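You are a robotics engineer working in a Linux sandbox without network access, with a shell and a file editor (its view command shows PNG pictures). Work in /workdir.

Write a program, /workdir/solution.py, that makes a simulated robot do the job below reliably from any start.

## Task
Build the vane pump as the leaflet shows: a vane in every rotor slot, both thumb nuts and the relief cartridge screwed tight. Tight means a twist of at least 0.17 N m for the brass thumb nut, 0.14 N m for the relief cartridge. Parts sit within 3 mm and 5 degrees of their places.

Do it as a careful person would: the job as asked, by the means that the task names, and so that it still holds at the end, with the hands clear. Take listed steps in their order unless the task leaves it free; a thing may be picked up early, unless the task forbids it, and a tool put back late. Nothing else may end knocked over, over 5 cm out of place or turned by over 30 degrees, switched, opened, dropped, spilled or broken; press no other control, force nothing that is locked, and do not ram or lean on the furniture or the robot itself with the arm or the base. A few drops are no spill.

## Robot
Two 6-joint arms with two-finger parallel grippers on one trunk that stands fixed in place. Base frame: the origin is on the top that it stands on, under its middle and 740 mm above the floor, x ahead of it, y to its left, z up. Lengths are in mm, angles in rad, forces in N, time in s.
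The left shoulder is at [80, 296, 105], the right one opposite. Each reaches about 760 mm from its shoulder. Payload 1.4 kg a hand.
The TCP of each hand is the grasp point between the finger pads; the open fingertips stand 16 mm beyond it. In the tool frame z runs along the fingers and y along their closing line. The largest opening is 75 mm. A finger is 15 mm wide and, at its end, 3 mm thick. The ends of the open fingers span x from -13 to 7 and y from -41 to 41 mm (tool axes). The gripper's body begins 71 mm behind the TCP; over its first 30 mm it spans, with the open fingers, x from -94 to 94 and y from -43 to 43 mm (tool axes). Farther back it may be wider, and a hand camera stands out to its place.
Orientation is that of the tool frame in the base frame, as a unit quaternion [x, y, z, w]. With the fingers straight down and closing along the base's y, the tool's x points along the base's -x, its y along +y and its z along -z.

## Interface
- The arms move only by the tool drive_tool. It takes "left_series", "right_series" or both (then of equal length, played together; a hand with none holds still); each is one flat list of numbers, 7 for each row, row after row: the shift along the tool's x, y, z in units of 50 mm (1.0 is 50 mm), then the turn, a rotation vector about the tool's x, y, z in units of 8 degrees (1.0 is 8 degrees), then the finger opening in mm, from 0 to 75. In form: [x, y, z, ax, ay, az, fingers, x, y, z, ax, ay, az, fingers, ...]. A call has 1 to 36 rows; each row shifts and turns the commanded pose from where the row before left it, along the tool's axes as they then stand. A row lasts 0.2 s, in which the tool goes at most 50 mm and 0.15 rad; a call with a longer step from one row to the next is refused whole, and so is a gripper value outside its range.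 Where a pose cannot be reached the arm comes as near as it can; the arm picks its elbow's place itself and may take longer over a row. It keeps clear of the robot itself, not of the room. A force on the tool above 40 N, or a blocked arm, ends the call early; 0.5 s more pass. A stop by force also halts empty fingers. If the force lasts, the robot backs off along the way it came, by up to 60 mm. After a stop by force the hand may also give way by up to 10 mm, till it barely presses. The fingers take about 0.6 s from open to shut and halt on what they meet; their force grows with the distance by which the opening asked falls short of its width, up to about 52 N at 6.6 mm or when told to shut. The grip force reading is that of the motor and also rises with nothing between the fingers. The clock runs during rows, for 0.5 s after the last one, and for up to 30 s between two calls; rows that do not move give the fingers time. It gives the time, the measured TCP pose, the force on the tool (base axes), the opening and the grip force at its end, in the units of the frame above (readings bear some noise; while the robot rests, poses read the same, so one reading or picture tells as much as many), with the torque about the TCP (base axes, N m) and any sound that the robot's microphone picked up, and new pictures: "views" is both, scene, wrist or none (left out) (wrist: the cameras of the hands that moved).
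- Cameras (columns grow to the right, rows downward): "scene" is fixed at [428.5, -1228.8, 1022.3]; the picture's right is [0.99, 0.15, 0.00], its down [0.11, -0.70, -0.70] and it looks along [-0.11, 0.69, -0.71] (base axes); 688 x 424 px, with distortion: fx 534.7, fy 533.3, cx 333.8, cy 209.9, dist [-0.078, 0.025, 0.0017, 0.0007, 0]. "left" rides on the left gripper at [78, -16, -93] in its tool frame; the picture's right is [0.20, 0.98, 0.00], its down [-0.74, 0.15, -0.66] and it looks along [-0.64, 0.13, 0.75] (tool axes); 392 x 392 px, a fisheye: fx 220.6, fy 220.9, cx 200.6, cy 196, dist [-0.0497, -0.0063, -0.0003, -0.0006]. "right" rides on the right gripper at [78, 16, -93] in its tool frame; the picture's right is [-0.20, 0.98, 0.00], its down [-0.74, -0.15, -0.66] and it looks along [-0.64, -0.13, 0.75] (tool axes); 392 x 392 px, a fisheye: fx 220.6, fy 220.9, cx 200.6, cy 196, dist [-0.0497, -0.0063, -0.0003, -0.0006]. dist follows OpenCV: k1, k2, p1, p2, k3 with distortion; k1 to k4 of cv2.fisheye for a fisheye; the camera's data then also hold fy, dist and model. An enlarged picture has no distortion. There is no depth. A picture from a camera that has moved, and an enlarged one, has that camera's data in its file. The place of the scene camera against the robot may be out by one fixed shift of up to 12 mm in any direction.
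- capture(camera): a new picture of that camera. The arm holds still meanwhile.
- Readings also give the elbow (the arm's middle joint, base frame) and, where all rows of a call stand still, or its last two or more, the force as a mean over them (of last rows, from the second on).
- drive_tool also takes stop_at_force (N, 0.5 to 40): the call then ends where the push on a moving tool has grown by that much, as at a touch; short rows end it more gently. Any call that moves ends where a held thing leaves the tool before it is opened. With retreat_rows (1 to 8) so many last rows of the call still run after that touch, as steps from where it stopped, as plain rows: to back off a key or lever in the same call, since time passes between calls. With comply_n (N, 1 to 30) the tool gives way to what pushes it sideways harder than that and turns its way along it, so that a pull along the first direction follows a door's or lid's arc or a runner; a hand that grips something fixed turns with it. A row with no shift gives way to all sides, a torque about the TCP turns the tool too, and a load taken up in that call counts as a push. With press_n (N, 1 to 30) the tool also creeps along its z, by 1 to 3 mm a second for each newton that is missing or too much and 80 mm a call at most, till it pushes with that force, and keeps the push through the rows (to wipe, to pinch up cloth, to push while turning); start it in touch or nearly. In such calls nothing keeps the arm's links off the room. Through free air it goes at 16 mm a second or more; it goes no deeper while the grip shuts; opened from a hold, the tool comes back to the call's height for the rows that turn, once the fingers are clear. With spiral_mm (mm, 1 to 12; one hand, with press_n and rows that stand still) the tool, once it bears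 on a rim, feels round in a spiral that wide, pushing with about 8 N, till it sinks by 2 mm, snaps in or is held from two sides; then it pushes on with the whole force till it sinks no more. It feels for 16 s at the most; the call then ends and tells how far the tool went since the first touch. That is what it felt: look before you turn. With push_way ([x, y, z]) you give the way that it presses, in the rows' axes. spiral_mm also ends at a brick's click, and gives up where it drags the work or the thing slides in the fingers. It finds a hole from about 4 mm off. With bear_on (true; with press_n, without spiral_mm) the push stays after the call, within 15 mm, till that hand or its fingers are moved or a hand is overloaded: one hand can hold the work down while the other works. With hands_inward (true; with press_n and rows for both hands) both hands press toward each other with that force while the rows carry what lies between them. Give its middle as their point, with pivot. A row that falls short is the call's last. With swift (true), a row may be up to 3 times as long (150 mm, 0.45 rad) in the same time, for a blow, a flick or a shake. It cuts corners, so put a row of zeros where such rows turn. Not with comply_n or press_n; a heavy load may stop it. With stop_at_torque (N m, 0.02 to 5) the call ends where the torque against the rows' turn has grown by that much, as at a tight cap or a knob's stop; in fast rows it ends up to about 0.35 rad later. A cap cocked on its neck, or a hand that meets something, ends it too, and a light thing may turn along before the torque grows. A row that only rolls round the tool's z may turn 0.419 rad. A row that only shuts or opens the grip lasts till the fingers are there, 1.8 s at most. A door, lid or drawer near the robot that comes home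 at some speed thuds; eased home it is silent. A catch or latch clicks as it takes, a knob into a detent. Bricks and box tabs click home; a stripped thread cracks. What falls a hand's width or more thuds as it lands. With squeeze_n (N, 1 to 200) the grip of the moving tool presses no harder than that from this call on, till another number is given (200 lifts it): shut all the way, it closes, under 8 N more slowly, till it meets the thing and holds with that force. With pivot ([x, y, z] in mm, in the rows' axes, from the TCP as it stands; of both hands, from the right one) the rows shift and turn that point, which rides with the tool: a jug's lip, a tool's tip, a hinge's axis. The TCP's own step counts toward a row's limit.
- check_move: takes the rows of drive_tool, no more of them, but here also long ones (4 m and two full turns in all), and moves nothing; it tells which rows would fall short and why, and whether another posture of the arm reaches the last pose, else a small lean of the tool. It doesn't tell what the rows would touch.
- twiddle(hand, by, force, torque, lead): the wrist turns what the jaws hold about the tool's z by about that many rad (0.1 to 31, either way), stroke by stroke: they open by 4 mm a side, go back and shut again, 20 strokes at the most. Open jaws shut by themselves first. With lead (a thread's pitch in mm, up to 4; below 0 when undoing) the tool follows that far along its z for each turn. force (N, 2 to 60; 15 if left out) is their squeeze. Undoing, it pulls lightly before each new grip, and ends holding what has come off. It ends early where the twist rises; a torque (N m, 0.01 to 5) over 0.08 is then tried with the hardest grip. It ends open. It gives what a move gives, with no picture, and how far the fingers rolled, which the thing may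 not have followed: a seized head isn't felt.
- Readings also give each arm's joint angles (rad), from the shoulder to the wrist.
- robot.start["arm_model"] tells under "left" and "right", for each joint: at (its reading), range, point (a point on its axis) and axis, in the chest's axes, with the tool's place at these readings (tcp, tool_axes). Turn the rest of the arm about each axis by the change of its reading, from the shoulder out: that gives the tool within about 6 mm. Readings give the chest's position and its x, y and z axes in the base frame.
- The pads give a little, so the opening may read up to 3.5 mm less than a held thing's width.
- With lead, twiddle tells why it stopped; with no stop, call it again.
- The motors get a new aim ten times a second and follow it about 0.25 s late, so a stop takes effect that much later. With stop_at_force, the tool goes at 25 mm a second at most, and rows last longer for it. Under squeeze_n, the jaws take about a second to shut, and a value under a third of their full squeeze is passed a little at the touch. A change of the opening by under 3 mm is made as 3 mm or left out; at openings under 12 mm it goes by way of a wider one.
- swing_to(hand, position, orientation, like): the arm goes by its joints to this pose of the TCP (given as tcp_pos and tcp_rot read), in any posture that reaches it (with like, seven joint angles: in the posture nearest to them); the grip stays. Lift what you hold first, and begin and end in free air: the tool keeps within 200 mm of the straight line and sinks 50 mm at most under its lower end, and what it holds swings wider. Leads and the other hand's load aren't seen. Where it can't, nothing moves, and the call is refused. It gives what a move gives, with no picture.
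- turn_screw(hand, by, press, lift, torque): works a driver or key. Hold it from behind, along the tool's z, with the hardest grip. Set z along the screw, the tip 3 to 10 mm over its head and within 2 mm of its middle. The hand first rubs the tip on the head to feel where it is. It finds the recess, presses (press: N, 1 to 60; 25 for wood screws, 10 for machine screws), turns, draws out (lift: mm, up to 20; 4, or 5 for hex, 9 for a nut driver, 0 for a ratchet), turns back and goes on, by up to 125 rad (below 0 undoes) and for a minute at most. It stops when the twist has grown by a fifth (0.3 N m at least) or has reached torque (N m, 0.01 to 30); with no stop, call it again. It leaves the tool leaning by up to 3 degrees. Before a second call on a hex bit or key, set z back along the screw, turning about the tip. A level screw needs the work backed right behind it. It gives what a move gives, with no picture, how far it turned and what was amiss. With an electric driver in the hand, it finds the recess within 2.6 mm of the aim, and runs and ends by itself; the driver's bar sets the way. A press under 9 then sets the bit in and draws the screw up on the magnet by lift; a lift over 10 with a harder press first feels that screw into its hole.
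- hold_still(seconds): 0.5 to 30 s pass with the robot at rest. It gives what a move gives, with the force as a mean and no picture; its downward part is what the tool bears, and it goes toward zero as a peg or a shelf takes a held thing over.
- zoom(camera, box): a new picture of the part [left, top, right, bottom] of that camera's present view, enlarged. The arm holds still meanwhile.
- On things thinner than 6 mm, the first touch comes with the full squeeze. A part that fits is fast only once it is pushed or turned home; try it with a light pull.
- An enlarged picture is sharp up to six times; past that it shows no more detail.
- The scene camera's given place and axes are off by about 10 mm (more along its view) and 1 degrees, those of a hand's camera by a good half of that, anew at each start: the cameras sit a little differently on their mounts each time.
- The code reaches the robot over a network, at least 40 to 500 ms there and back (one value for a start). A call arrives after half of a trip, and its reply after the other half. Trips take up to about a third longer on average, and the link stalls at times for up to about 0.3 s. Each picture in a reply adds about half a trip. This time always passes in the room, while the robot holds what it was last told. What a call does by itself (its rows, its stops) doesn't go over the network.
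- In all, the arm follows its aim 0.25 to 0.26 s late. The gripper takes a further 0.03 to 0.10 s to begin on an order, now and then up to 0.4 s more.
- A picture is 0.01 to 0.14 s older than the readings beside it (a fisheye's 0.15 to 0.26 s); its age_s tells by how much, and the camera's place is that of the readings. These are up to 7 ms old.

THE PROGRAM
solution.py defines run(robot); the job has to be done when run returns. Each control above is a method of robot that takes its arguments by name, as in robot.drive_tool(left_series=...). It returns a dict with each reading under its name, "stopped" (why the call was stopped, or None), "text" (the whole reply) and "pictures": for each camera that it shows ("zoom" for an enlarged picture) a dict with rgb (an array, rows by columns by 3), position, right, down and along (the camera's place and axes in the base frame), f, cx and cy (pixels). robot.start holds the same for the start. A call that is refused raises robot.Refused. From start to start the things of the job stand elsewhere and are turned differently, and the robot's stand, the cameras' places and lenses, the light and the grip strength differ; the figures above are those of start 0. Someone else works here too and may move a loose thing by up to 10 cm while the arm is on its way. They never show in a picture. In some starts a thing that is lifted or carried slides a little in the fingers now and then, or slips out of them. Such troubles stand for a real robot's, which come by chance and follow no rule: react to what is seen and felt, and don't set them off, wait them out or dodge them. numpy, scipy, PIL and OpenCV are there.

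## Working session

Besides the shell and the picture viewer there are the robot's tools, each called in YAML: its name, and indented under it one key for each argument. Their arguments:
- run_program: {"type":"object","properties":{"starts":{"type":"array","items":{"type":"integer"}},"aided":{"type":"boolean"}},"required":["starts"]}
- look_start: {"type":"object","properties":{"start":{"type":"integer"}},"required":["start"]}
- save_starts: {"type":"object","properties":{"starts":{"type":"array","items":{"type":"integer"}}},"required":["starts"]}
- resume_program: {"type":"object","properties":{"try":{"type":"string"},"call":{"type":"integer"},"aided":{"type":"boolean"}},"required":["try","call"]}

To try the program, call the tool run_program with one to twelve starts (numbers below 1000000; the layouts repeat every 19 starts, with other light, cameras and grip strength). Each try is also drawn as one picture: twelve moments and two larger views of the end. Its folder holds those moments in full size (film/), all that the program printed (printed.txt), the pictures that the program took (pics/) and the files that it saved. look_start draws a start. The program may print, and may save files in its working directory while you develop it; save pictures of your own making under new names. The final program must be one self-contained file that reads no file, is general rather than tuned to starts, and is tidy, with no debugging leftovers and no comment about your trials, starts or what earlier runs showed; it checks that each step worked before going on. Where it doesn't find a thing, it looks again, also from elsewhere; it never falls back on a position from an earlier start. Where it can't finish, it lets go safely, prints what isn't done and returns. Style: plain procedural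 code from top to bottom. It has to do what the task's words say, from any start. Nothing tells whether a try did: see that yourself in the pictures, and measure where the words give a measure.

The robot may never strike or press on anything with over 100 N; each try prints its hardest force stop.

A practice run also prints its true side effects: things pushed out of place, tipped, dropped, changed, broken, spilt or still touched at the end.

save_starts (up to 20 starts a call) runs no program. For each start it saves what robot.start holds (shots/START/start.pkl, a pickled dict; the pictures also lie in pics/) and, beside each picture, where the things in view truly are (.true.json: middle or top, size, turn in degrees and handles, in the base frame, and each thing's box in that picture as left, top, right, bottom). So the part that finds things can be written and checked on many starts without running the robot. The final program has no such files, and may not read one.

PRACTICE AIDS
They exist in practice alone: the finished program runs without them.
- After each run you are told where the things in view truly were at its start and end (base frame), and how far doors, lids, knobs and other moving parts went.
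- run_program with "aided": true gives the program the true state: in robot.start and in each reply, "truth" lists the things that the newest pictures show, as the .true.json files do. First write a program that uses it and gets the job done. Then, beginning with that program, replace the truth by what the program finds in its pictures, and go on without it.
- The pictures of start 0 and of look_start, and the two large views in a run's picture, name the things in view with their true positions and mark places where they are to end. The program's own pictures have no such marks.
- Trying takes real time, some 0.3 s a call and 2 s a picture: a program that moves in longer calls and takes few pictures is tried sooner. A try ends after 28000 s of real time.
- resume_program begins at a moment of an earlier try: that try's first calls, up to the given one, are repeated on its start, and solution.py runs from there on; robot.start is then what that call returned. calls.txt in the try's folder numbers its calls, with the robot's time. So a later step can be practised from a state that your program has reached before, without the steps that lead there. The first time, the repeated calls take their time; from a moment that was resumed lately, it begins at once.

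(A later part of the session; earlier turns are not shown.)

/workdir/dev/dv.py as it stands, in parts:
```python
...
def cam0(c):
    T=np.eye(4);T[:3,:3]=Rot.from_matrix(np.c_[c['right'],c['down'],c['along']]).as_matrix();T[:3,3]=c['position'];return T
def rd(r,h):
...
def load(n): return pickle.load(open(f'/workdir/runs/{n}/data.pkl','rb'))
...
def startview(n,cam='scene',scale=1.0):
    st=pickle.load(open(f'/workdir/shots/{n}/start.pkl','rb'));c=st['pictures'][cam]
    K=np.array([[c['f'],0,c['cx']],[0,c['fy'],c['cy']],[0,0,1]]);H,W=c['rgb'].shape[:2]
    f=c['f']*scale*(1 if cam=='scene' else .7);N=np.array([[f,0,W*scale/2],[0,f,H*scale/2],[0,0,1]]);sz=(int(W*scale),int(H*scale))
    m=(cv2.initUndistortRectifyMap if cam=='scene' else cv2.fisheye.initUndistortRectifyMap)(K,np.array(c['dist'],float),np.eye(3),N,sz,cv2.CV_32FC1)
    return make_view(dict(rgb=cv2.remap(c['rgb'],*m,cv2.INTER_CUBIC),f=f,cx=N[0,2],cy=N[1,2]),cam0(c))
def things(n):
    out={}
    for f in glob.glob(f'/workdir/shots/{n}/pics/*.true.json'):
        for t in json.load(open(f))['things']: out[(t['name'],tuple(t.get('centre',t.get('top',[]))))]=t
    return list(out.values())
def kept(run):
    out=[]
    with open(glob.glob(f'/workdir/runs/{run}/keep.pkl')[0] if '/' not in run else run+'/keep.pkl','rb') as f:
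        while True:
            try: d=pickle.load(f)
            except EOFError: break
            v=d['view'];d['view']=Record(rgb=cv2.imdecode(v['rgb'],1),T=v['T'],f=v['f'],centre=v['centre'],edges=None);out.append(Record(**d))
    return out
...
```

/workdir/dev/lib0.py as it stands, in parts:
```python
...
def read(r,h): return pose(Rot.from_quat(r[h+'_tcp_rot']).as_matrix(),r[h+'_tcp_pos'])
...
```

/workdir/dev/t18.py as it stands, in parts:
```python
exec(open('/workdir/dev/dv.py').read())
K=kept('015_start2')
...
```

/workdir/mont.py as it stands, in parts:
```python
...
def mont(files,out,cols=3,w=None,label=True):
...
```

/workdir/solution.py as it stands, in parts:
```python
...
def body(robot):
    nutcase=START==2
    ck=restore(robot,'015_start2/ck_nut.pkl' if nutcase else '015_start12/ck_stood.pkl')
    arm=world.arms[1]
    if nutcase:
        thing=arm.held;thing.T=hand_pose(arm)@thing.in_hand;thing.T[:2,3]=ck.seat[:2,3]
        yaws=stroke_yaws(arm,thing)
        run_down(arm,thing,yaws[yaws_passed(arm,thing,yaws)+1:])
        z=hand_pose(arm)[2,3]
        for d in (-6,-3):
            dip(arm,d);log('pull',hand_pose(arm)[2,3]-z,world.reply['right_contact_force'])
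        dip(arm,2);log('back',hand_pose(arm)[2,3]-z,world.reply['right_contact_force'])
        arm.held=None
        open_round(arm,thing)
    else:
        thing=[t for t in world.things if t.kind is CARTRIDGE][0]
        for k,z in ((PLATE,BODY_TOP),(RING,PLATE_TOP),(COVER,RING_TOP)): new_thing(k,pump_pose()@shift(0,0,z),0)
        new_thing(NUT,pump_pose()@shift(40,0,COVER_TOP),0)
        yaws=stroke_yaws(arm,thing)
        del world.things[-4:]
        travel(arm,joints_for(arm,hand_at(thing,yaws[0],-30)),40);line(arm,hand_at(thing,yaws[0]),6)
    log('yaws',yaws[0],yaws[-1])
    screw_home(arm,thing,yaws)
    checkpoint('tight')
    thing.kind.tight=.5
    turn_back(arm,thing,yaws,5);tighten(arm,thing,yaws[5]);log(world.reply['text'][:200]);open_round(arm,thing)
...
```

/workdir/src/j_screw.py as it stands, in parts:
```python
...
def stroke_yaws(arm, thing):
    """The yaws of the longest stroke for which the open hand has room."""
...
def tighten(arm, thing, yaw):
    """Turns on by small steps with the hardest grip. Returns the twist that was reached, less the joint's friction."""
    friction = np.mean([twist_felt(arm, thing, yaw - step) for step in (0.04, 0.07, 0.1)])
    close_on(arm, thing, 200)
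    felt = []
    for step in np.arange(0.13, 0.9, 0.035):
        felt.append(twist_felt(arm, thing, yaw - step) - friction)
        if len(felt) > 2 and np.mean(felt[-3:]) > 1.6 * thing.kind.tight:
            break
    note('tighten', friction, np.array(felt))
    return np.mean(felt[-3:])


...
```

resume_program:
  try: "015_start2"
  call: 250
  aided: true

```text
start 2: the program ran to its end; ended at 388 s after 0 calls; force stops 0; side effects: vane nut is still touched; picture: runs/019_start2/film.png
truly, at the start (base frame, mm): bronze port plate middle [125.0, -64.0, 4.0], turned 153.0 degrees; cam ring middle [433.0, -156.0, 12.0], turned -148.0 degrees; slotted rotor middle [369.0, -14.0, 12.0], turned 106.0 degrees; pump vane middle [139.0, -426.0, 16.0], turned 33.0 degrees; pump vane middle [161.0, -460.0, 16.0], turned 33.0 degrees; pump vane middle [182.0, -493.0, 16.0], turned 33.0 degrees; pump vane middle [204.0, -527.0, 16.0], turned 33.0 degrees; pump vane middle [173.0, -404.0, 16.0], turned 33.0 degrees; pump vane middle [194.0, -438.0, 16.0], turned 33.0 degrees; pump vane middle [216.0, -472.0, 16.0], turned 33.0 degrees; pump vane middle [238.0, -505.0, 16.0], turned 33.0 degrees; clear pump cover middle [364.0, 178.0, 6.0], turned 66.0 degrees; brass thumb nut middle [98.0, -175.0, 7.0], turned 14.0 degrees; brass thumb nut middle [328.0, -386.0, 7.0], turned -163.0 degrees; relief cartridge middle [223.0, -640.0, 13.0], turned -35.0 degrees; vane holder middle [188.0, -466.0, 6.0], turned -57.0 degrees
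truly, at the end (base frame, mm): bronze port plate middle [295.0, -160.0, 48.0], turned -90.0 degrees; cam ring middle [294.0, -160.0, 64.0], turned -90.0 degrees; slotted rotor middle [295.0, -160.0, 64.0], turned 90.0 degrees; pump vane middle [310.0, -161.0, 64.0], turned 0.0 degrees; pump vane middle [282.0, -173.0, 64.0], turned 42.0 degrees; pump vane middle [216.0, -471.0, 16.0], turned 33.0 degrees; pump vane middle [238.0, -505.0, 16.0], turned 33.0 degrees; clear pump cover middle [295.0, -160.0, 82.0], turned 90.0 degrees; brass thumb nut middle [295.0, -120.0, 101.0], turned -103.0 degrees; brass thumb nut middle [328.0, -386.0, 7.0], turned -163.0 degrees; leaflet middle [614.0, -180.0, 133.0], turned -90.0 degrees; vane holder middle [188.0, -465.0, 6.0], turned -57.0 degrees
Traceback (most recent call last):
  File "<string>", line 73, in run
  File "solution.py", line 14, in body
    yaws=stroke_yaws(arm,thing)
  File "/workdir/src/j_screw.py", line 19, in stroke_yaws
    raise Trouble('the hand has no room to turn the ' + thing.kind.name)
<run_path>.Trouble: the hand has no room to turn the thumb nut
```

```bash
cd /workdir; cut -c1-260 runs/018_start12/log.txt | grep -v '#'; cut -c1-260 runs/019_start2/log.txt | grep -v '#'
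```

```text
 159.2 restored 159.5 159.2
 171.4 yaws 7.526370614359205 4.526370614359225
 185.5 stroke [-0.15, 0.27, 0.05] [5.1, 1.2, 2.7]
 189.9    truth [([387.0, -182.0, 43.0], 100.0, 0)] z 22.871788559932295
 212.1 stroke [0.03, 0.1, 0.09] [4.8, 0.7, 2.2]
 216.5    truth [([387.0, -182.0, 42.0], -72.0, 0)] z 23.185430355322065
 240.6 stroke [0.2, -0.52, 0.11] [3.2, -1.0, 0.7]
 245.1    truth [([387.0, -182.0, 42.0], 117.0, 0)] z 22.20427971907817
 270.1 stroke [0.13, -0.3, 0.1] [3.3, -0.9, 1.9]
 274.6    truth [([387.0, -182.0, 41.0], -55.0, 0)] z 21.57542554035316
 298.1 stroke [0.07, 0.05, 0.11] [5.2, -1.2, 2.1]
 302.5    truth [([387.0, -182.0, 40.0], 136.0, 0)] z 20.870844034338113
 325.9 stroke [0.16, -0.51, 0.1] [1.8, -0.5, 0.7]
 330.4    truth [([387.0, -182.0, 40.0], -35.0, 0)] z 20.434350147708578
 346.7 stroke stopped the right arm was stopped: stopped in row 7 (right hand): the torque grew by the amount asked; the commanded pose is now the measured one [-0.07, 0.03, 0.0]
 351.1    truth [([387.0, -182.0, 39.0], -71.0, 0)] z 19.75307982360783
 367.4 tighten 0.06 [0.11 0.14 0.16 0.19 0.23 0.25 0.27]
 371.8    truth [([387.0, -182.0, 39.0], -82.0, 0)] z 19.075443173166814
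 371.8 CHECKPOINT tight call 187
 408.2 tighten 0.06666666666666667 [0.25 0.24 0.24 0.25 0.31 0.46 0.54 0.66 0.71 0.6  0.54 0.49 0.44 0.36 0.31 0.37 0.46 0.53 0.62 0.69 0.61 0.58]
 408.2 clock: 408.2
left_tcp_pos: [218.6, 390.8, 210.9]
left_tcp_rot: [-0.256, 0.95, 0.052, 0.17]
left_contact_force: [-0.2, 1.0, 0.2]
left_ft_torque: [0.02, 0.0, 0.0]
left_width: 74.8
left_gripper_force: 0.
 412.7    truth [([387.0, -182.0, 39.0], -89.0, 0)] z 18.6082209623463
 412.7 cpu 6.098866319
 388.2 restored 388.2 388.2
 388.2 Traceback (most recent call last):
  File "<string>", line 73, in run
  File "solution.py", line 14, in body
    yaws=stroke_yaws(arm,thing)
  File "/workdir/src/j_screw.py", line 19, in stroke_yaws
    raise Trouble('the hand has no room to turn the ' + thing.kind.name)
<run_path>.Trouble: the hand has no room to turn the thumb nut

 388.2 cpu 0.821465285
```

```bash
cd /workdir; sed -n 96,130p runs/018_start12/calls.txt | awk '{printf "%s %s | ",$2,$4}'; echo; sed -i 's/        yaws=stroke_yaws(arm,thing)\n        run_down/XX/' solution.py; python3 - <<'E'
s=open('/workdir/solution.py').read()
s=s.replace("""        yaws=stroke_yaws(arm,thing)
        run_down""","""        arm.held=None;yaws=stroke_yaws(arm,thing);arm.held=thing
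        run_down""")
s=s.replace("""    thing.kind.tight=.5""","""    thing.kind.tight=.4""")
open('/workdir/solution.py','w').write(s)
E
sed -i 's/> 1.6 \* thing.kind.tight/> 1.8 * thing.kind.tight/' src/j_screw.py
```

```text
198.8 drive_tool | 199.9 drive_tool | 201.3 drive_tool | 202.8 drive_tool | 212.1 drive_tool | 213.1 drive_tool | 214.2 drive_tool | 215.2 swing_to | 216.5 hold_still | 216.8 zoom | 223.3 drive_tool | 223.6 zoom | 225.4 drive_tool | 226.6 drive_tool | 227.8 drive_tool | 229.0 drive_tool | 230.6 drive_tool | 240.6 drive_tool | 241.6 drive_tool | 242.8 drive_tool | 243.8 swing_to | 245.1 hold_still | 245.4 zoom | 251.9 drive_tool | 252.2 zoom | 254.1 drive_tool | 255.3 drive_tool | 256.5 drive_tool | 257.7 drive_tool | 259.3 drive_tool | 270.1 drive_tool | 271.1 drive_tool | 272.3 drive_tool | 273.3 swing_to | 274.6 hold_still | 
```

resume_program:
  try: "015_start2"
  call: 250
  aided: true

```text
start 2: the program ran to its end; ended at 740 s after 174 calls; force stops 0; side effects: none; picture: runs/020_start2/film.png
truly, at the start (base frame, mm): bronze port plate middle [125.0, -64.0, 4.0], turned 153.0 degrees; cam ring middle [433.0, -156.0, 12.0], turned -148.0 degrees; slotted rotor middle [369.0, -14.0, 12.0], turned 106.0 degrees; pump vane middle [139.0, -426.0, 16.0], turned 33.0 degrees; pump vane middle [161.0, -460.0, 16.0], turned 33.0 degrees; pump vane middle [182.0, -493.0, 16.0], turned 33.0 degrees; pump vane middle [204.0, -527.0, 16.0], turned 33.0 degrees; pump vane middle [173.0, -404.0, 16.0], turned 33.0 degrees; pump vane middle [194.0, -438.0, 16.0], turned 33.0 degrees; pump vane middle [216.0, -472.0, 16.0], turned 33.0 degrees; pump vane middle [238.0, -505.0, 16.0], turned 33.0 degrees; clear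 pump cover middle [364.0, 178.0, 6.0], turned 66.0 degrees; brass thumb nut middle [98.0, -175.0, 7.0], turned 14.0 degrees; brass thumb nut middle [328.0, -386.0, 7.0], turned -163.0 degrees; relief cartridge middle [223.0, -640.0, 13.0], turned -35.0 degrees; vane holder middle [188.0, -466.0, 6.0], turned -57.0 degrees
truly, at the end (base frame, mm): bronze port plate middle [295.0, -160.0, 48.0], turned -90.0 degrees; cam ring middle [294.0, -160.0, 64.0], turned -90.0 degrees; slotted rotor middle [295.0, -160.0, 64.0], turned 90.0 degrees; pump vane middle [204.0, -527.0, 16.0], turned 33.0 degrees; pump vane middle [310.0, -161.0, 64.0], turned 0.0 degrees; pump vane middle [282.0, -173.0, 64.0], turned 42.0 degrees; pump vane middle [216.0, -471.0, 16.0], turned 33.0 degrees; pump vane middle [238.0, -505.0, 16.0], turned 33.0 degrees; clear pump cover middle [295.0, -160.0, 82.0], turned 90.0 degrees; brass thumb nut middle [295.0, -120.0, 95.0], turned -144.0 degrees; brass thumb nut middle [328.0, -386.0, 7.0], turned -163.0 degrees; leaflet middle [614.0, -180.0, 133.0], turned -90.0 degrees; vane holder middle [188.0, -465.0, 6.0], turned -57.0 degrees
```

```bash
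cd /workdir; cut -c1-260 runs/020_start2/log.txt | grep -v '#'
```

```text
 388.2 restored 388.2 388.2
 397.4 stroke stopped the right arm was stopped: stopped in row 15 (right hand): the torque grew by the amount asked; the commanded pose is now the measured one [-0.07, 0.08, 0.06]
 398.9 pull 0.8701401205640593 [6.3, 3.9, -1.1]
 400.3 pull 0.42592722743262357 [1.9, 2.1, -3.0]
 401.8 back 0.1743733700702137 [-2.3, -0.6, -0.5]
 405.9    truth [([295.0, -120.0, 101.0], 172.0, 0)] z 93.95476135255369
 405.9 yaws 9.086370614359195 4.8863706143592225
 433.2 stroke [-0.03, -0.16, 0.05] [3.8, 1.6, 1.0]
 437.3    truth [([295.0, -120.0, 100.0], -67.0, 0)] z 94.46091549155366
 464.7 stroke [0.08, -0.1, 0.05] [3.5, 2.2, 0.6]
 468.8    truth [([295.0, -120.0, 99.0], 53.0, 0)] z 94.03401326781344
 498.0 stroke [0.06, -0.21, 0.03] [3.8, -0.1, 0.3]
 502.1    truth [([295.0, -120.0, 99.0], 173.0, 0)] z 93.42817247765475
 528.0 stroke [0.11, -0.21, 0.07] [3.3, 0.6, 1.0]
 532.1    truth [([295.0, -120.0, 98.0], -66.0, 0)] z 92.42998242295342
 555.5 stroke [0.14, -0.12, 0.07] [3.8, 0.5, 1.1]
 559.5    truth [([295.0, -120.0, 97.0], 53.0, 0)] z 91.58038922491276
 583.8 stroke [0.07, -0.24, 0.05] [3.9, 0.3, 0.7]
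 587.8    truth [([295.0, -120.0, 97.0], 174.0, 0)] z 91.19407262106401
 612.0 stroke [-0.07, -0.05, 0.07] [3.1, 2.7, 1.3]
 616.0    truth [([295.0, -120.0, 96.0], -64.0, 0)] z 90.442966000567
 641.1 stroke [-0.06, 0.02, 0.06] [4.5, 0.6, 1.4]
 645.2    truth [([295.0, -120.0, 95.0], 56.0, 0)] z 89.65032896424954
 669.7 stroke stopped the right arm was stopped: stopped in row 27 (right hand): the torque grew by the amount asked; the commanded pose is now the measured one [-0.02, 0.0, -0.02]
 673.8    truth [([295.0, -120.0, 95.0], -114.0, 0)] z 89.19781500851953
 696.0 tighten 0.05333333333333334 [0.18 0.13 0.22 0.18 0.23 0.23 0.22 0.24 0.28 0.31 0.36]
 700.1    truth [([295.0, -120.0, 95.0], -132.0, 0)] z 88.96797126828649
 700.1 CHECKPOINT tight call 389
 735.9 tighten 0.03666666666666667 [0.23 0.29 0.31 0.38 0.37 0.39 0.44 0.41 0.47 0.44 0.4  0.38 0.35 0.33 0.27 0.24 0.25 0.29 0.33 0.41 0.47 0.53]
 735.9 clock: 735.9
left_tcp_pos: [217.7, 388.4, 210.4]
left_tcp_rot: [-0.24, 0.953, 0.044, 0.177]
left_contact_force: [0.5, -0.8, -0.3]
left_ft_torque: [-0.02, 0.0, 0.03]
left_width: 75.1
left_gripper_force
 739.9    truth [([295.0, -120.0, 95.0], -144.0, 0)] z 88.59355939199423
 739.9 cpu 7.256329327
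```

```bash
cd /workdir; cat mont.py; python3 - <<'E'
exec(open('/workdir/dev/dv.py').read())
ims=[]
for n in (0,1,6,8,11,16):
    st=pickle.load(open(f'/workdir/shots/{n}/start.pkl','rb'));c=st['pictures']['scene'];print(n,c['position'],c['f'],c['rgb'].shape)
    im=np.ascontiguousarray(c['rgb'][...,:3]);cv2.putText(im,str(n),(5,25),0,.9,(255,0,0),2);ims.append(cv2.resize(im,(688,424)))
cv2.imwrite('v/a.png',np.vstack([np.hstack(ims[k:k+2]) for k in (0,2,4)])[...,::-1])
E
ls shots
```

```text
import sys,glob
from PIL import Image, ImageDraw
def mont(files,out,cols=3,w=None,label=True):
    ims=[Image.open(f).convert('RGB') if isinstance(f,str) else Image.fromarray(f) for f in files]
    if w: ims=[i.resize((w,int(i.height*w/i.width)),Image.LANCZOS) for i in ims]
    W=max(i.width for i in ims);H=max(i.height for i in ims)
    rows=(len(ims)+cols-1)//cols
    M=Image.new('RGB',(W*cols,H*rows))
    d=ImageDraw.Draw(M)
    for k,i in enumerate(ims):
        M.paste(i,((k%cols)*W,(k//cols)*H))
        if label and isinstance(files[k],str): d.text(((k%cols)*W+3,(k//cols)*H+3),files[k].split('/')[-1],fill=(255,255,0))
    M.save(out)
if __name__=='__main__':
    mont(sys.argv[4:],sys.argv[1],int(sys.argv[2]),int(sys.argv[3]) or None)
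0 [  428.5 -1228.8  1022.3] 534.7 (424, 688, 3)
1 [-188.4  368.2  932.7] 534.7 (424, 688, 3)
6 [ 524.  1856.4 1332.4] 534.7 (424, 688, 3)
8 [  419.2 -1262.4   855.4] 534.7 (424, 688, 3)
11 [-387.2  123.6  696.5] 461.7 (424, 688, 3)
16 [ 546.3 1077.6  690.4] 534.7 (424, 688, 3)
0
1
10
11
12
13
15
16
17
18
2
3
4
5
6
7
8
9
```

View /workdir/v/a.png

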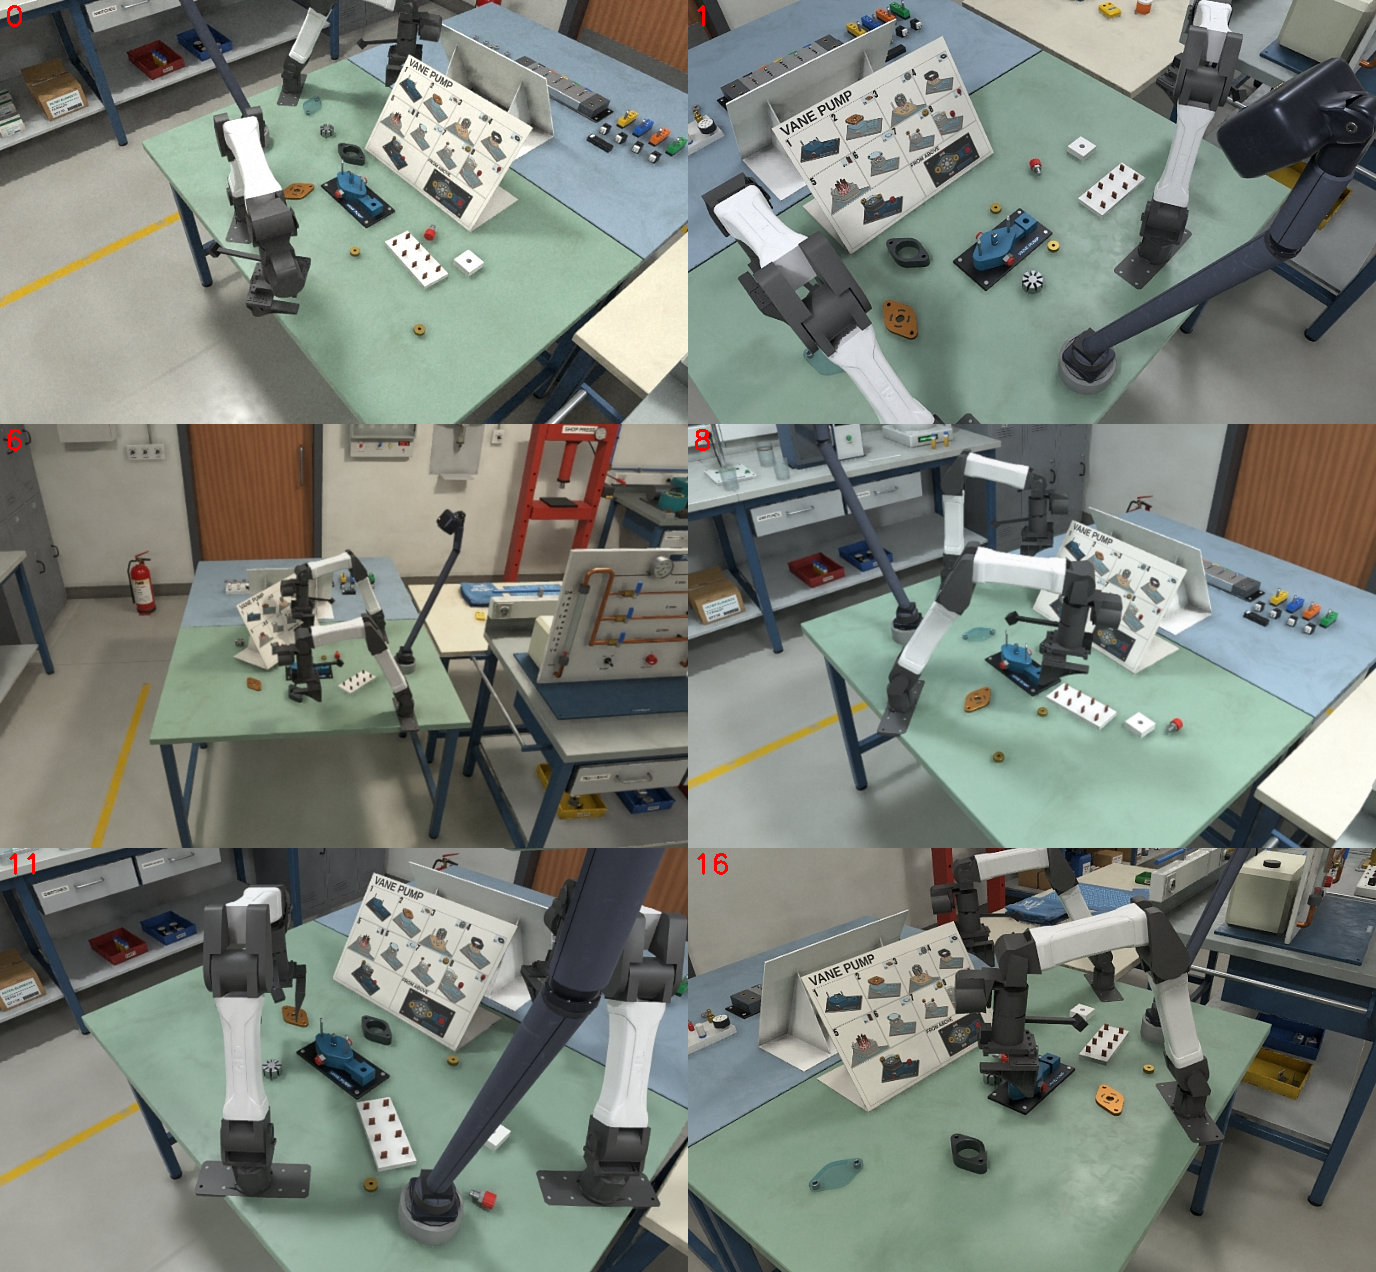

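```bash
cd /workdir; python3 - <<'E'
exec(open('/workdir/dev/dv.py').read())
ims=[]
for r in ('015_start2','015_start12','010_start16'):
    for k in kept(r)[:2]:
        print(r,k.h,k.view.rgb.shape,k.view.f,k.view.T[:3,3],k.view.T[:3,2]);ims.append(k.view.rgb)
mont(ims,'v/a.png',3)
E
```

```text
015_start2 left (392, 392, 3) 206.3 [106.75 232.74 269.58] [ 0.71 -0.47 -0.52]
015_start2 right (392, 392, 3) 206.3 [ 107.03 -237.73  266.17] [ 0.7   0.47 -0.54]
015_start12 left (392, 392, 3) 206.3 [ 99.58 233.23 269.64] [ 0.69 -0.48 -0.53]
015_start12 right (392, 392, 3) 206.3 [ 101.34 -239.8   266.22] [ 0.69  0.49 -0.53]
010_start16 left (392, 392, 3) 206.3 [111.98 230.82 271.66] [ 0.71 -0.48 -0.52]
010_start16 right (392, 392, 3) 206.3 [  99.96 -239.96  272.72] [ 0.71  0.48 -0.53]
```

View /workdir/v/a.png

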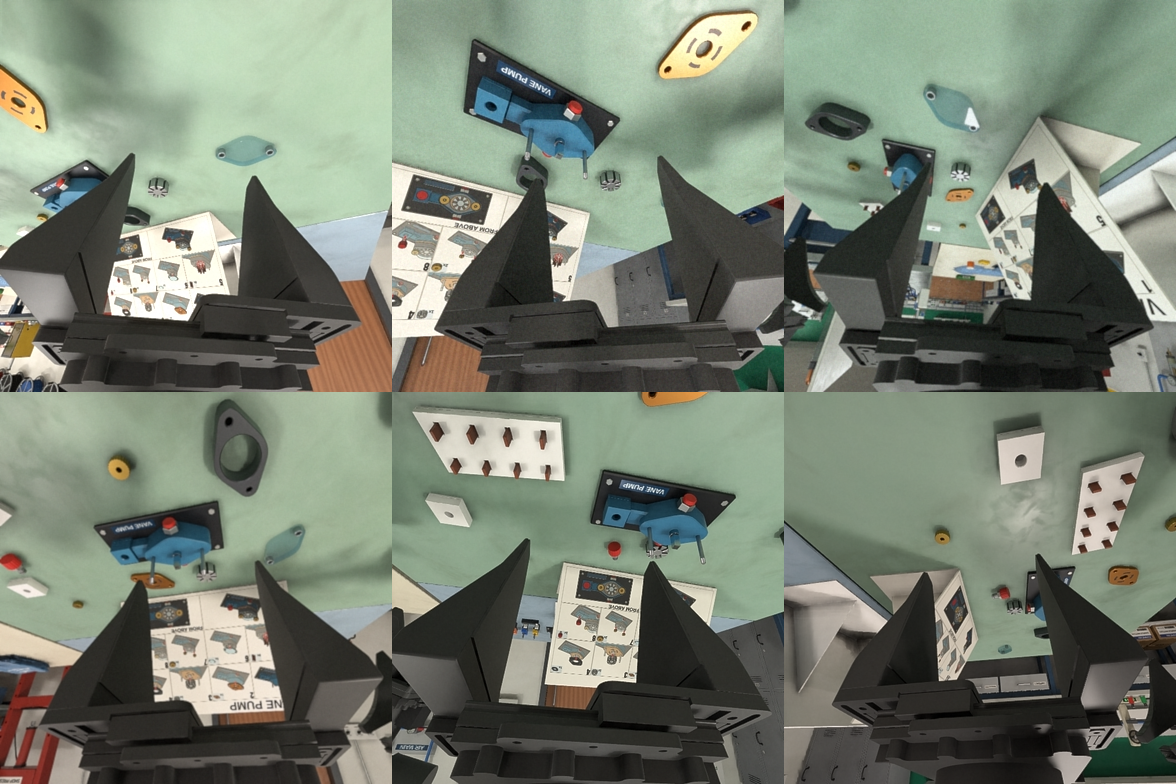

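```bash
cd /workdir; python3 - <<'E'
exec(open('/workdir/dev/dv.py').read())
import collections
S=collections.defaultdict(list);crops=collections.defaultdict(list)
for n in range(19):
    for f in glob.glob(f'shots/{n}/pics/*.true.json'):
        im=cv2.imread(f.replace('.true.json','.png'))[...,::-1].astype(float)
        L=np.log(im+6);u=L[...,0]-L[...,1];v=L[...,2]-L[...,1]
        for t in json.load(open(f))['things']:
            b=t.get('box') or t.get('box_px')
            if b is None: print(t);break
            x0,y0,x1,y1=[int(round(x)) for x in b]
            if x1-x0<7 or min(x0,y0)<6 or x1>im.shape[1]-6 or y1>im.shape[0]-6: continue
            ring=np.zeros(im.shape[:2],bool);ring[y0-5:y1+5,x0-5:x1+5]=1;ring[y0-2:y1+2,x0-2:x1+2]=0
            bg=np.median(L[ring],0)
            if not bg[1]-bg[0]>.05: continue
            w,h=x1-x0,y1-y0
            c=L[y0+h//4:y1-h//4+1,x0+w//4:x1-w//4+1].reshape(-1,3)
            c=np.median(c,0)
            S[t['name']].append([c[0]-c[1],c[2]-c[1],c[1]-bg[1],bg[0]-bg[1],bg[2]-bg[1]])
            crops[t['name']].append(cv2.resize(im[y0-5:y1+5,x0-5:x1+5].astype(np.uint8),(50,50),interpolation=cv2.INTER_CUBIC))
for k,v in S.items():
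    v=np.array(v);print(k,len(v));print('  u,v,dl,bu,bv 5%',np.percentile(v,5,0),'50%',np.median(v,0),'95%',np.percentile(v,95,0))
rows=[np.hstack((c+[np.zeros((50,50,3),np.uint8)]*28)[:28]) for k,c in crops.items() if 'leaf' not in k]
cv2.imwrite('v/a.png',np.vstack(rows)[...,::-1])
E
```

```text
{'name': 'bronze port plate', 'centre': [174.0, -200.0, 4.0], 'size': [100.0, 60.0, 8.0], 'yaw': 32.0, 'tilt': 0, 'foot_top_z': [0.0, 8.0]}
{'name': 'bronze port plate', 'centre': [174.0, -200.0, 4.0], 'size': [100.0, 60.0, 8.0], 'yaw': 32.0, 'tilt': 0, 'foot_top_z': [0.0, 8.0]}
{'name': 'bronze port plate', 'centre': [317.0, 173.0, 4.0], 'size': [100.0, 60.0, 8.0], 'yaw': -5.0, 'tilt': 0, 'foot_top_z': [0.0, 8.0]}
{'name': 'slotted rotor', 'centre': [189.0, -61.0, 12.0], 'size': [42.0, 42.0, 24.0], 'yaw': 152.0, 'tilt': 0, 'foot_top_z': [0.0, 24.0]}
{'name': 'bronze port plate', 'centre': [125.0, -64.0, 4.0], 'size': [100.0, 60.0, 8.0], 'yaw': 153.0, 'tilt': 0, 'foot_top_z': [0.0, 8.0]}
{'name': 'bronze port plate', 'centre': [125.0, -64.0, 4.0], 'size': [100.0, 60.0, 8.0], 'yaw': 153.0, 'tilt': 0, 'foot_top_z': [0.0, 8.0]}
{'name': 'cam ring', 'centre': [240.0, -3.0, 12.0], 'size': [100.0, 60.0, 24.0], 'yaw': -50.0, 'tilt': 0, 'foot_top_z': [0.0, 24.0]}
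{'name': 'bronze port plate', 'centre': [208.0, -247.0, 4.0], 'size': [100.0, 60.0, 8.0], 'yaw': 46.0, 'tilt': 0, 'foot_top_z': [0.0, 8.0]}
{'name': 'bronze port plate', 'centre': [251.0, 63.0, 4.0], 'size': [100.0, 60.0, 8.0], 'yaw': 125.0, 'tilt': 0, 'foot_top_z': [0.0, 8.0]}
{'name': 'slotted rotor', 'centre': [197.0, -105.0, 12.0], 'size': [42.0, 42.0, 24.0], 'yaw': -162.0, 'tilt': 0, 'foot_top_z': [0.0, 24.0]}
{'name': 'pump vane', 'centre': [395.0, -314.0, 16.0], 'size': [11.0, 4.0, 24.0], 'yaw': 82.0, 'tilt': 0, 'foot_top_z': [4.0, 28.0]}
{'name': 'slotted rotor', 'centre': [130.0, -12.0, 12.0], 'size': [42.0, 42.0, 24.0], 'yaw': 112.0, 'tilt': 0, 'foot_top_z': [0.0, 24.0]}
{'name': 'cam ring', 'centre': [247.0, -212.0, 12.0], 'size': [100.0, 60.0, 24.0], 'yaw': 19.0, 'tilt': 0, 'foot_top_z': [0.0, 24.0]}
{'name': 'pump vane', 'centre': [252.0, 148.0, 16.0], 'size': [11.0, 4.0, 24.0], 'yaw': -50.0, 'tilt': 0, 'foot_top_z': [4.0, 28.0]}
{'name': 'slotted rotor', 'centre': [719.0, -241.0, 12.0], 'size': [42.0, 42.0, 24.0], 'yaw': -98.0, 'tilt': 0, 'foot_top_z': [0.0, 24.0]}
{'name': 'slotted rotor', 'centre': [719.0, -241.0, 12.0], 'size': [42.0, 42.0, 24.0], 'yaw': -98.0, 'tilt': 0, 'foot_top_z': [0.0, 24.0]}
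{'name': 'cam ring', 'centre': [238.0, 18.0, 12.0], 'size': [100.0, 60.0, 24.0], 'yaw': 137.0, 'tilt': 0, 'foot_top_z': [0.0, 24.0]}
{'name': 'bronze port plate', 'centre': [172.0, -101.0, 4.0], 'size': [100.0, 60.0, 8.0], 'yaw': -104.0, 'tilt': 0, 'foot_top_z': [0.0, 8.0]}
{'name': 'bronze port plate', 'centre': [172.0, -101.0, 4.0], 'size': [100.0, 60.0, 8.0], 'yaw': -104.0, 'tilt': 0, 'foot_top_z': [0.0, 8.0]}
{'name': 'pump vane', 'centre': [489.0, -239.0, 16.0], 'size': [11.0, 4.0, 24.0], 'yaw': 53.0, 'tilt': 0, 'foot_top_z': [4.0, 28.0]}
{'name': 'bronze port plate', 'centre': [241.0, -266.0, 4.0], 'size': [100.0, 60.0, 8.0], 'yaw': -114.0, 'tilt': 0, 'foot_top_z': [0.0, 8.0]}
{'name': 'bronze port plate', 'centre': [282.0, 169.0, 4.0], 'size': [100.0, 60.0, 8.0], 'yaw': 113.0, 'tilt': 0, 'foot_top_z': [0.0, 8.0]}
{'name': 'slotted rotor', 'centre': [126.0, -46.0, 12.0], 'size': [42.0, 42.0, 24.0], 'yaw': -75.0, 'tilt': 0, 'foot_top_z': [0.0, 24.0]}
{'name': 'bronze port plate', 'centre': [75.0, -147.0, 4.0], 'size': [100.0, 60.0, 8.0], 'yaw': -45.0, 'tilt': 0, 'foot_top_z': [0.0, 8.0]}
{'name': 'bronze port plate', 'centre': [75.0, -147.0, 4.0], 'size': [100.0, 60.0, 8.0], 'yaw': -45.0, 'tilt': 0, 'foot_top_z': [0.0, 8.0]}
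{'name': 'clear pump cover', 'centre': [565.0, 444.0, 6.0], 'size': [100.0, 60.0, 12.0], 'yaw': 73.0, 'tilt': 0, 'foot_top_z': [0.0, 12.0]}
{'name': 'bronze port plate', 'centre': [534.0, 279.0, 4.0], 'size': [100.0, 60.0, 8.0], 'yaw': -139.0, 'tilt': 0, 'foot_top_z': [0.0, 8.0]}
{'name': 'pump vane', 'centre': [223.0, 102.0, 16.0], 'size': [11.0, 4.0, 24.0], 'yaw': -75.0, 'tilt': 0, 'foot_top_z': [4.0, 28.0]}
{'name': 'cam ring', 'centre': [169.0, -121.0, 12.0], 'size': [100.0, 60.0, 24.0], 'yaw': 60.0, 'tilt': 0, 'foot_top_z': [0.0, 24.0]}
{'name': 'cam ring', 'centre': [169.0, -121.0, 12.0], 'size': [100.0, 60.0, 24.0], 'yaw': 60.0, 'tilt': 0, 'foot_top_z': [0.0, 24.0]}
{'name': 'pump vane', 'centre': [463.0, -402.0, 16.0], 'size': [11.0, 4.0, 24.0], 'yaw': 22.0, 'tilt': 0, 'foot_top_z': [4.0, 28.0]}
{'name': 'slotted rotor', 'centre': [202.0, 239.0, 12.0], 'size': [42.0, 42.0, 24.0], 'yaw': -132.0, 'tilt': 0, 'foot_top_z': [0.0, 24.0]}
{'name': 'bronze port plate', 'centre': [178.0, -224.0, 4.0], 'size': [100.0, 60.0, 8.0], 'yaw': -5.0, 'tilt': 0, 'foot_top_z': [0.0, 8.0]}
{'name': 'brass thumb nut', 'centre': [405.0, -384.0, 7.0], 'size': [25.0, 25.0, 13.0], 'yaw': 118.0, 'tilt': 0, 'foot_top_z': [0.0, 13.0]}
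{'name': 'cam ring', 'centre': [125.0, -76.0, 12.0], 'size': [100.0, 60.0, 24.0], 'yaw': 103.0, 'tilt': 0, 'foot_top_z': [0.0, 24.0]}
{'name': 'cam ring', 'centre': [125.0, -76.0, 12.0], 'size': [100.0, 60.0, 24.0], 'yaw': 103.0, 'tilt': 0, 'foot_top_z': [0.0, 24.0]}
{'name': 'brass thumb nut', 'centre': [335.0, -151.0, 7.0], 'size': [25.0, 25.0, 13.0], 'yaw': -146.0, 'tilt': 0, 'foot_top_z': [0.0, 13.0]}
{'name': 'bronze port plate', 'centre': [212.0, 244.0, 4.0], 'size': [100.0, 60.0, 8.0], 'yaw': -89.0, 'tilt': 0, 'foot_top_z': [0.0, 8.0]}
{'name': 'bronze port plate', 'centre': [212.0, 244.0, 4.0], 'size': [100.0, 60.0, 8.0], 'yaw': -89.0, 'tilt': 0, 'foot_top_z': [0.0, 8.0]}
{'name': 'clear pump cover', 'centre': [381.0, -65.0, 6.0], 'size': [100.0, 60.0, 12.0], 'yaw': 149.0, 'tilt': 0, 'foot_top_z': [0.0, 12.0]}
{'name': 'bronze port plate', 'centre': [183.0, -57.0, 4.0], 'size': [100.0, 60.0, 8.0], 'yaw': -71.0, 'tilt': 0, 'foot_top_z': [0.0, 8.0]}
{'name': 'bronze port plate', 'centre': [183.0, -57.0, 4.0], 'size': [100.0, 60.0, 8.0], 'yaw': -71.0, 'tilt': 0, 'foot_top_z': [0.0, 8.0]}
{'name': 'cam ring', 'centre': [108.0, -44.0, 12.0], 'size': [100.0, 60.0, 24.0], 'yaw': 63.0, 'tilt': 0, 'foot_top_z': [0.0, 24.0]}
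{'name': 'cam ring', 'centre': [108.0, -44.0, 12.0], 'size': [100.0, 60.0, 24.0], 'yaw': 63.0, 'tilt': 0, 'foot_top_z': [0.0, 24.0]}
bronze port plate 23
  u,v,dl,bu,bv 5% [ 0.29 -0.68 -0.72 -0.21 -0.16] 50% [ 0.34 -0.6  -0.44 -0.14 -0.11] 95% [ 0.4  -0.54  0.04 -0.11 -0.08]
cam ring 17
  u,v,dl,bu,bv 5% [-0.2  -0.14 -1.16 -0.19 -0.18] 50% [-0.13 -0.06 -0.86 -0.17 -0.12] 95% [-0.07  0.   -0.61 -0.12 -0.09]
slotted rotor 17
  u,v,dl,bu,bv 5% [-0.15 -0.14 -0.54 -0.19 -0.19] 50% [-0.07 -0.05 -0.36 -0.16 -0.12] 95% [ 0.    0.02  0.15 -0.1  -0.07]
clear pump cover 11
  u,v,dl,bu,bv 5% [-0.32 -0.11 -0.24 -0.21 -0.18] 50% [-0.28 -0.06 -0.22 -0.17 -0.13] 95% [-0.22 -0.02 -0.18 -0.13 -0.09]
brass thumb nut 21
  u,v,dl,bu,bv 5% [ 0.03 -0.71 -0.46 -0.2  -0.19] 50% [ 0.14 -0.58 -0.14 -0.15 -0.11] 95% [ 0.2  -0.43  0.26 -0.11 -0.07]
relief cartridge 10
  u,v,dl,bu,bv 5% [ 0.3  -0.14 -0.96 -0.18 -0.17] 50% [ 0.6  -0.1  -0.71 -0.15 -0.12] 95% [ 0.96 -0.04 -0.53 -0.11 -0.08]
leaflet 2
  u,v,dl,bu,bv 5% [-0.01 -0.07  0.   -0.12  0.04] 50% [-0.01 -0.07  0.01 -0.11  0.05] 95% [-0.01 -0.07  0.02 -0.11  0.06]
vane holder 6
  u,v,dl,bu,bv 5% [-0.01 -0.07  0.16 -0.18 -0.18] 50% [-0.   -0.01  0.29 -0.14 -0.1 ] 95% [ 0.03  0.    0.39 -0.11 -0.06]
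cartridge holder 2
  u,v,dl,bu,bv 5% [-0.   -0.01  0.28 -0.19 -0.1 ] 50% [ 0.   -0.01  0.31 -0.16 -0.09] 95% [ 0.01 -0.    0.34 -0.13 -0.09]
```

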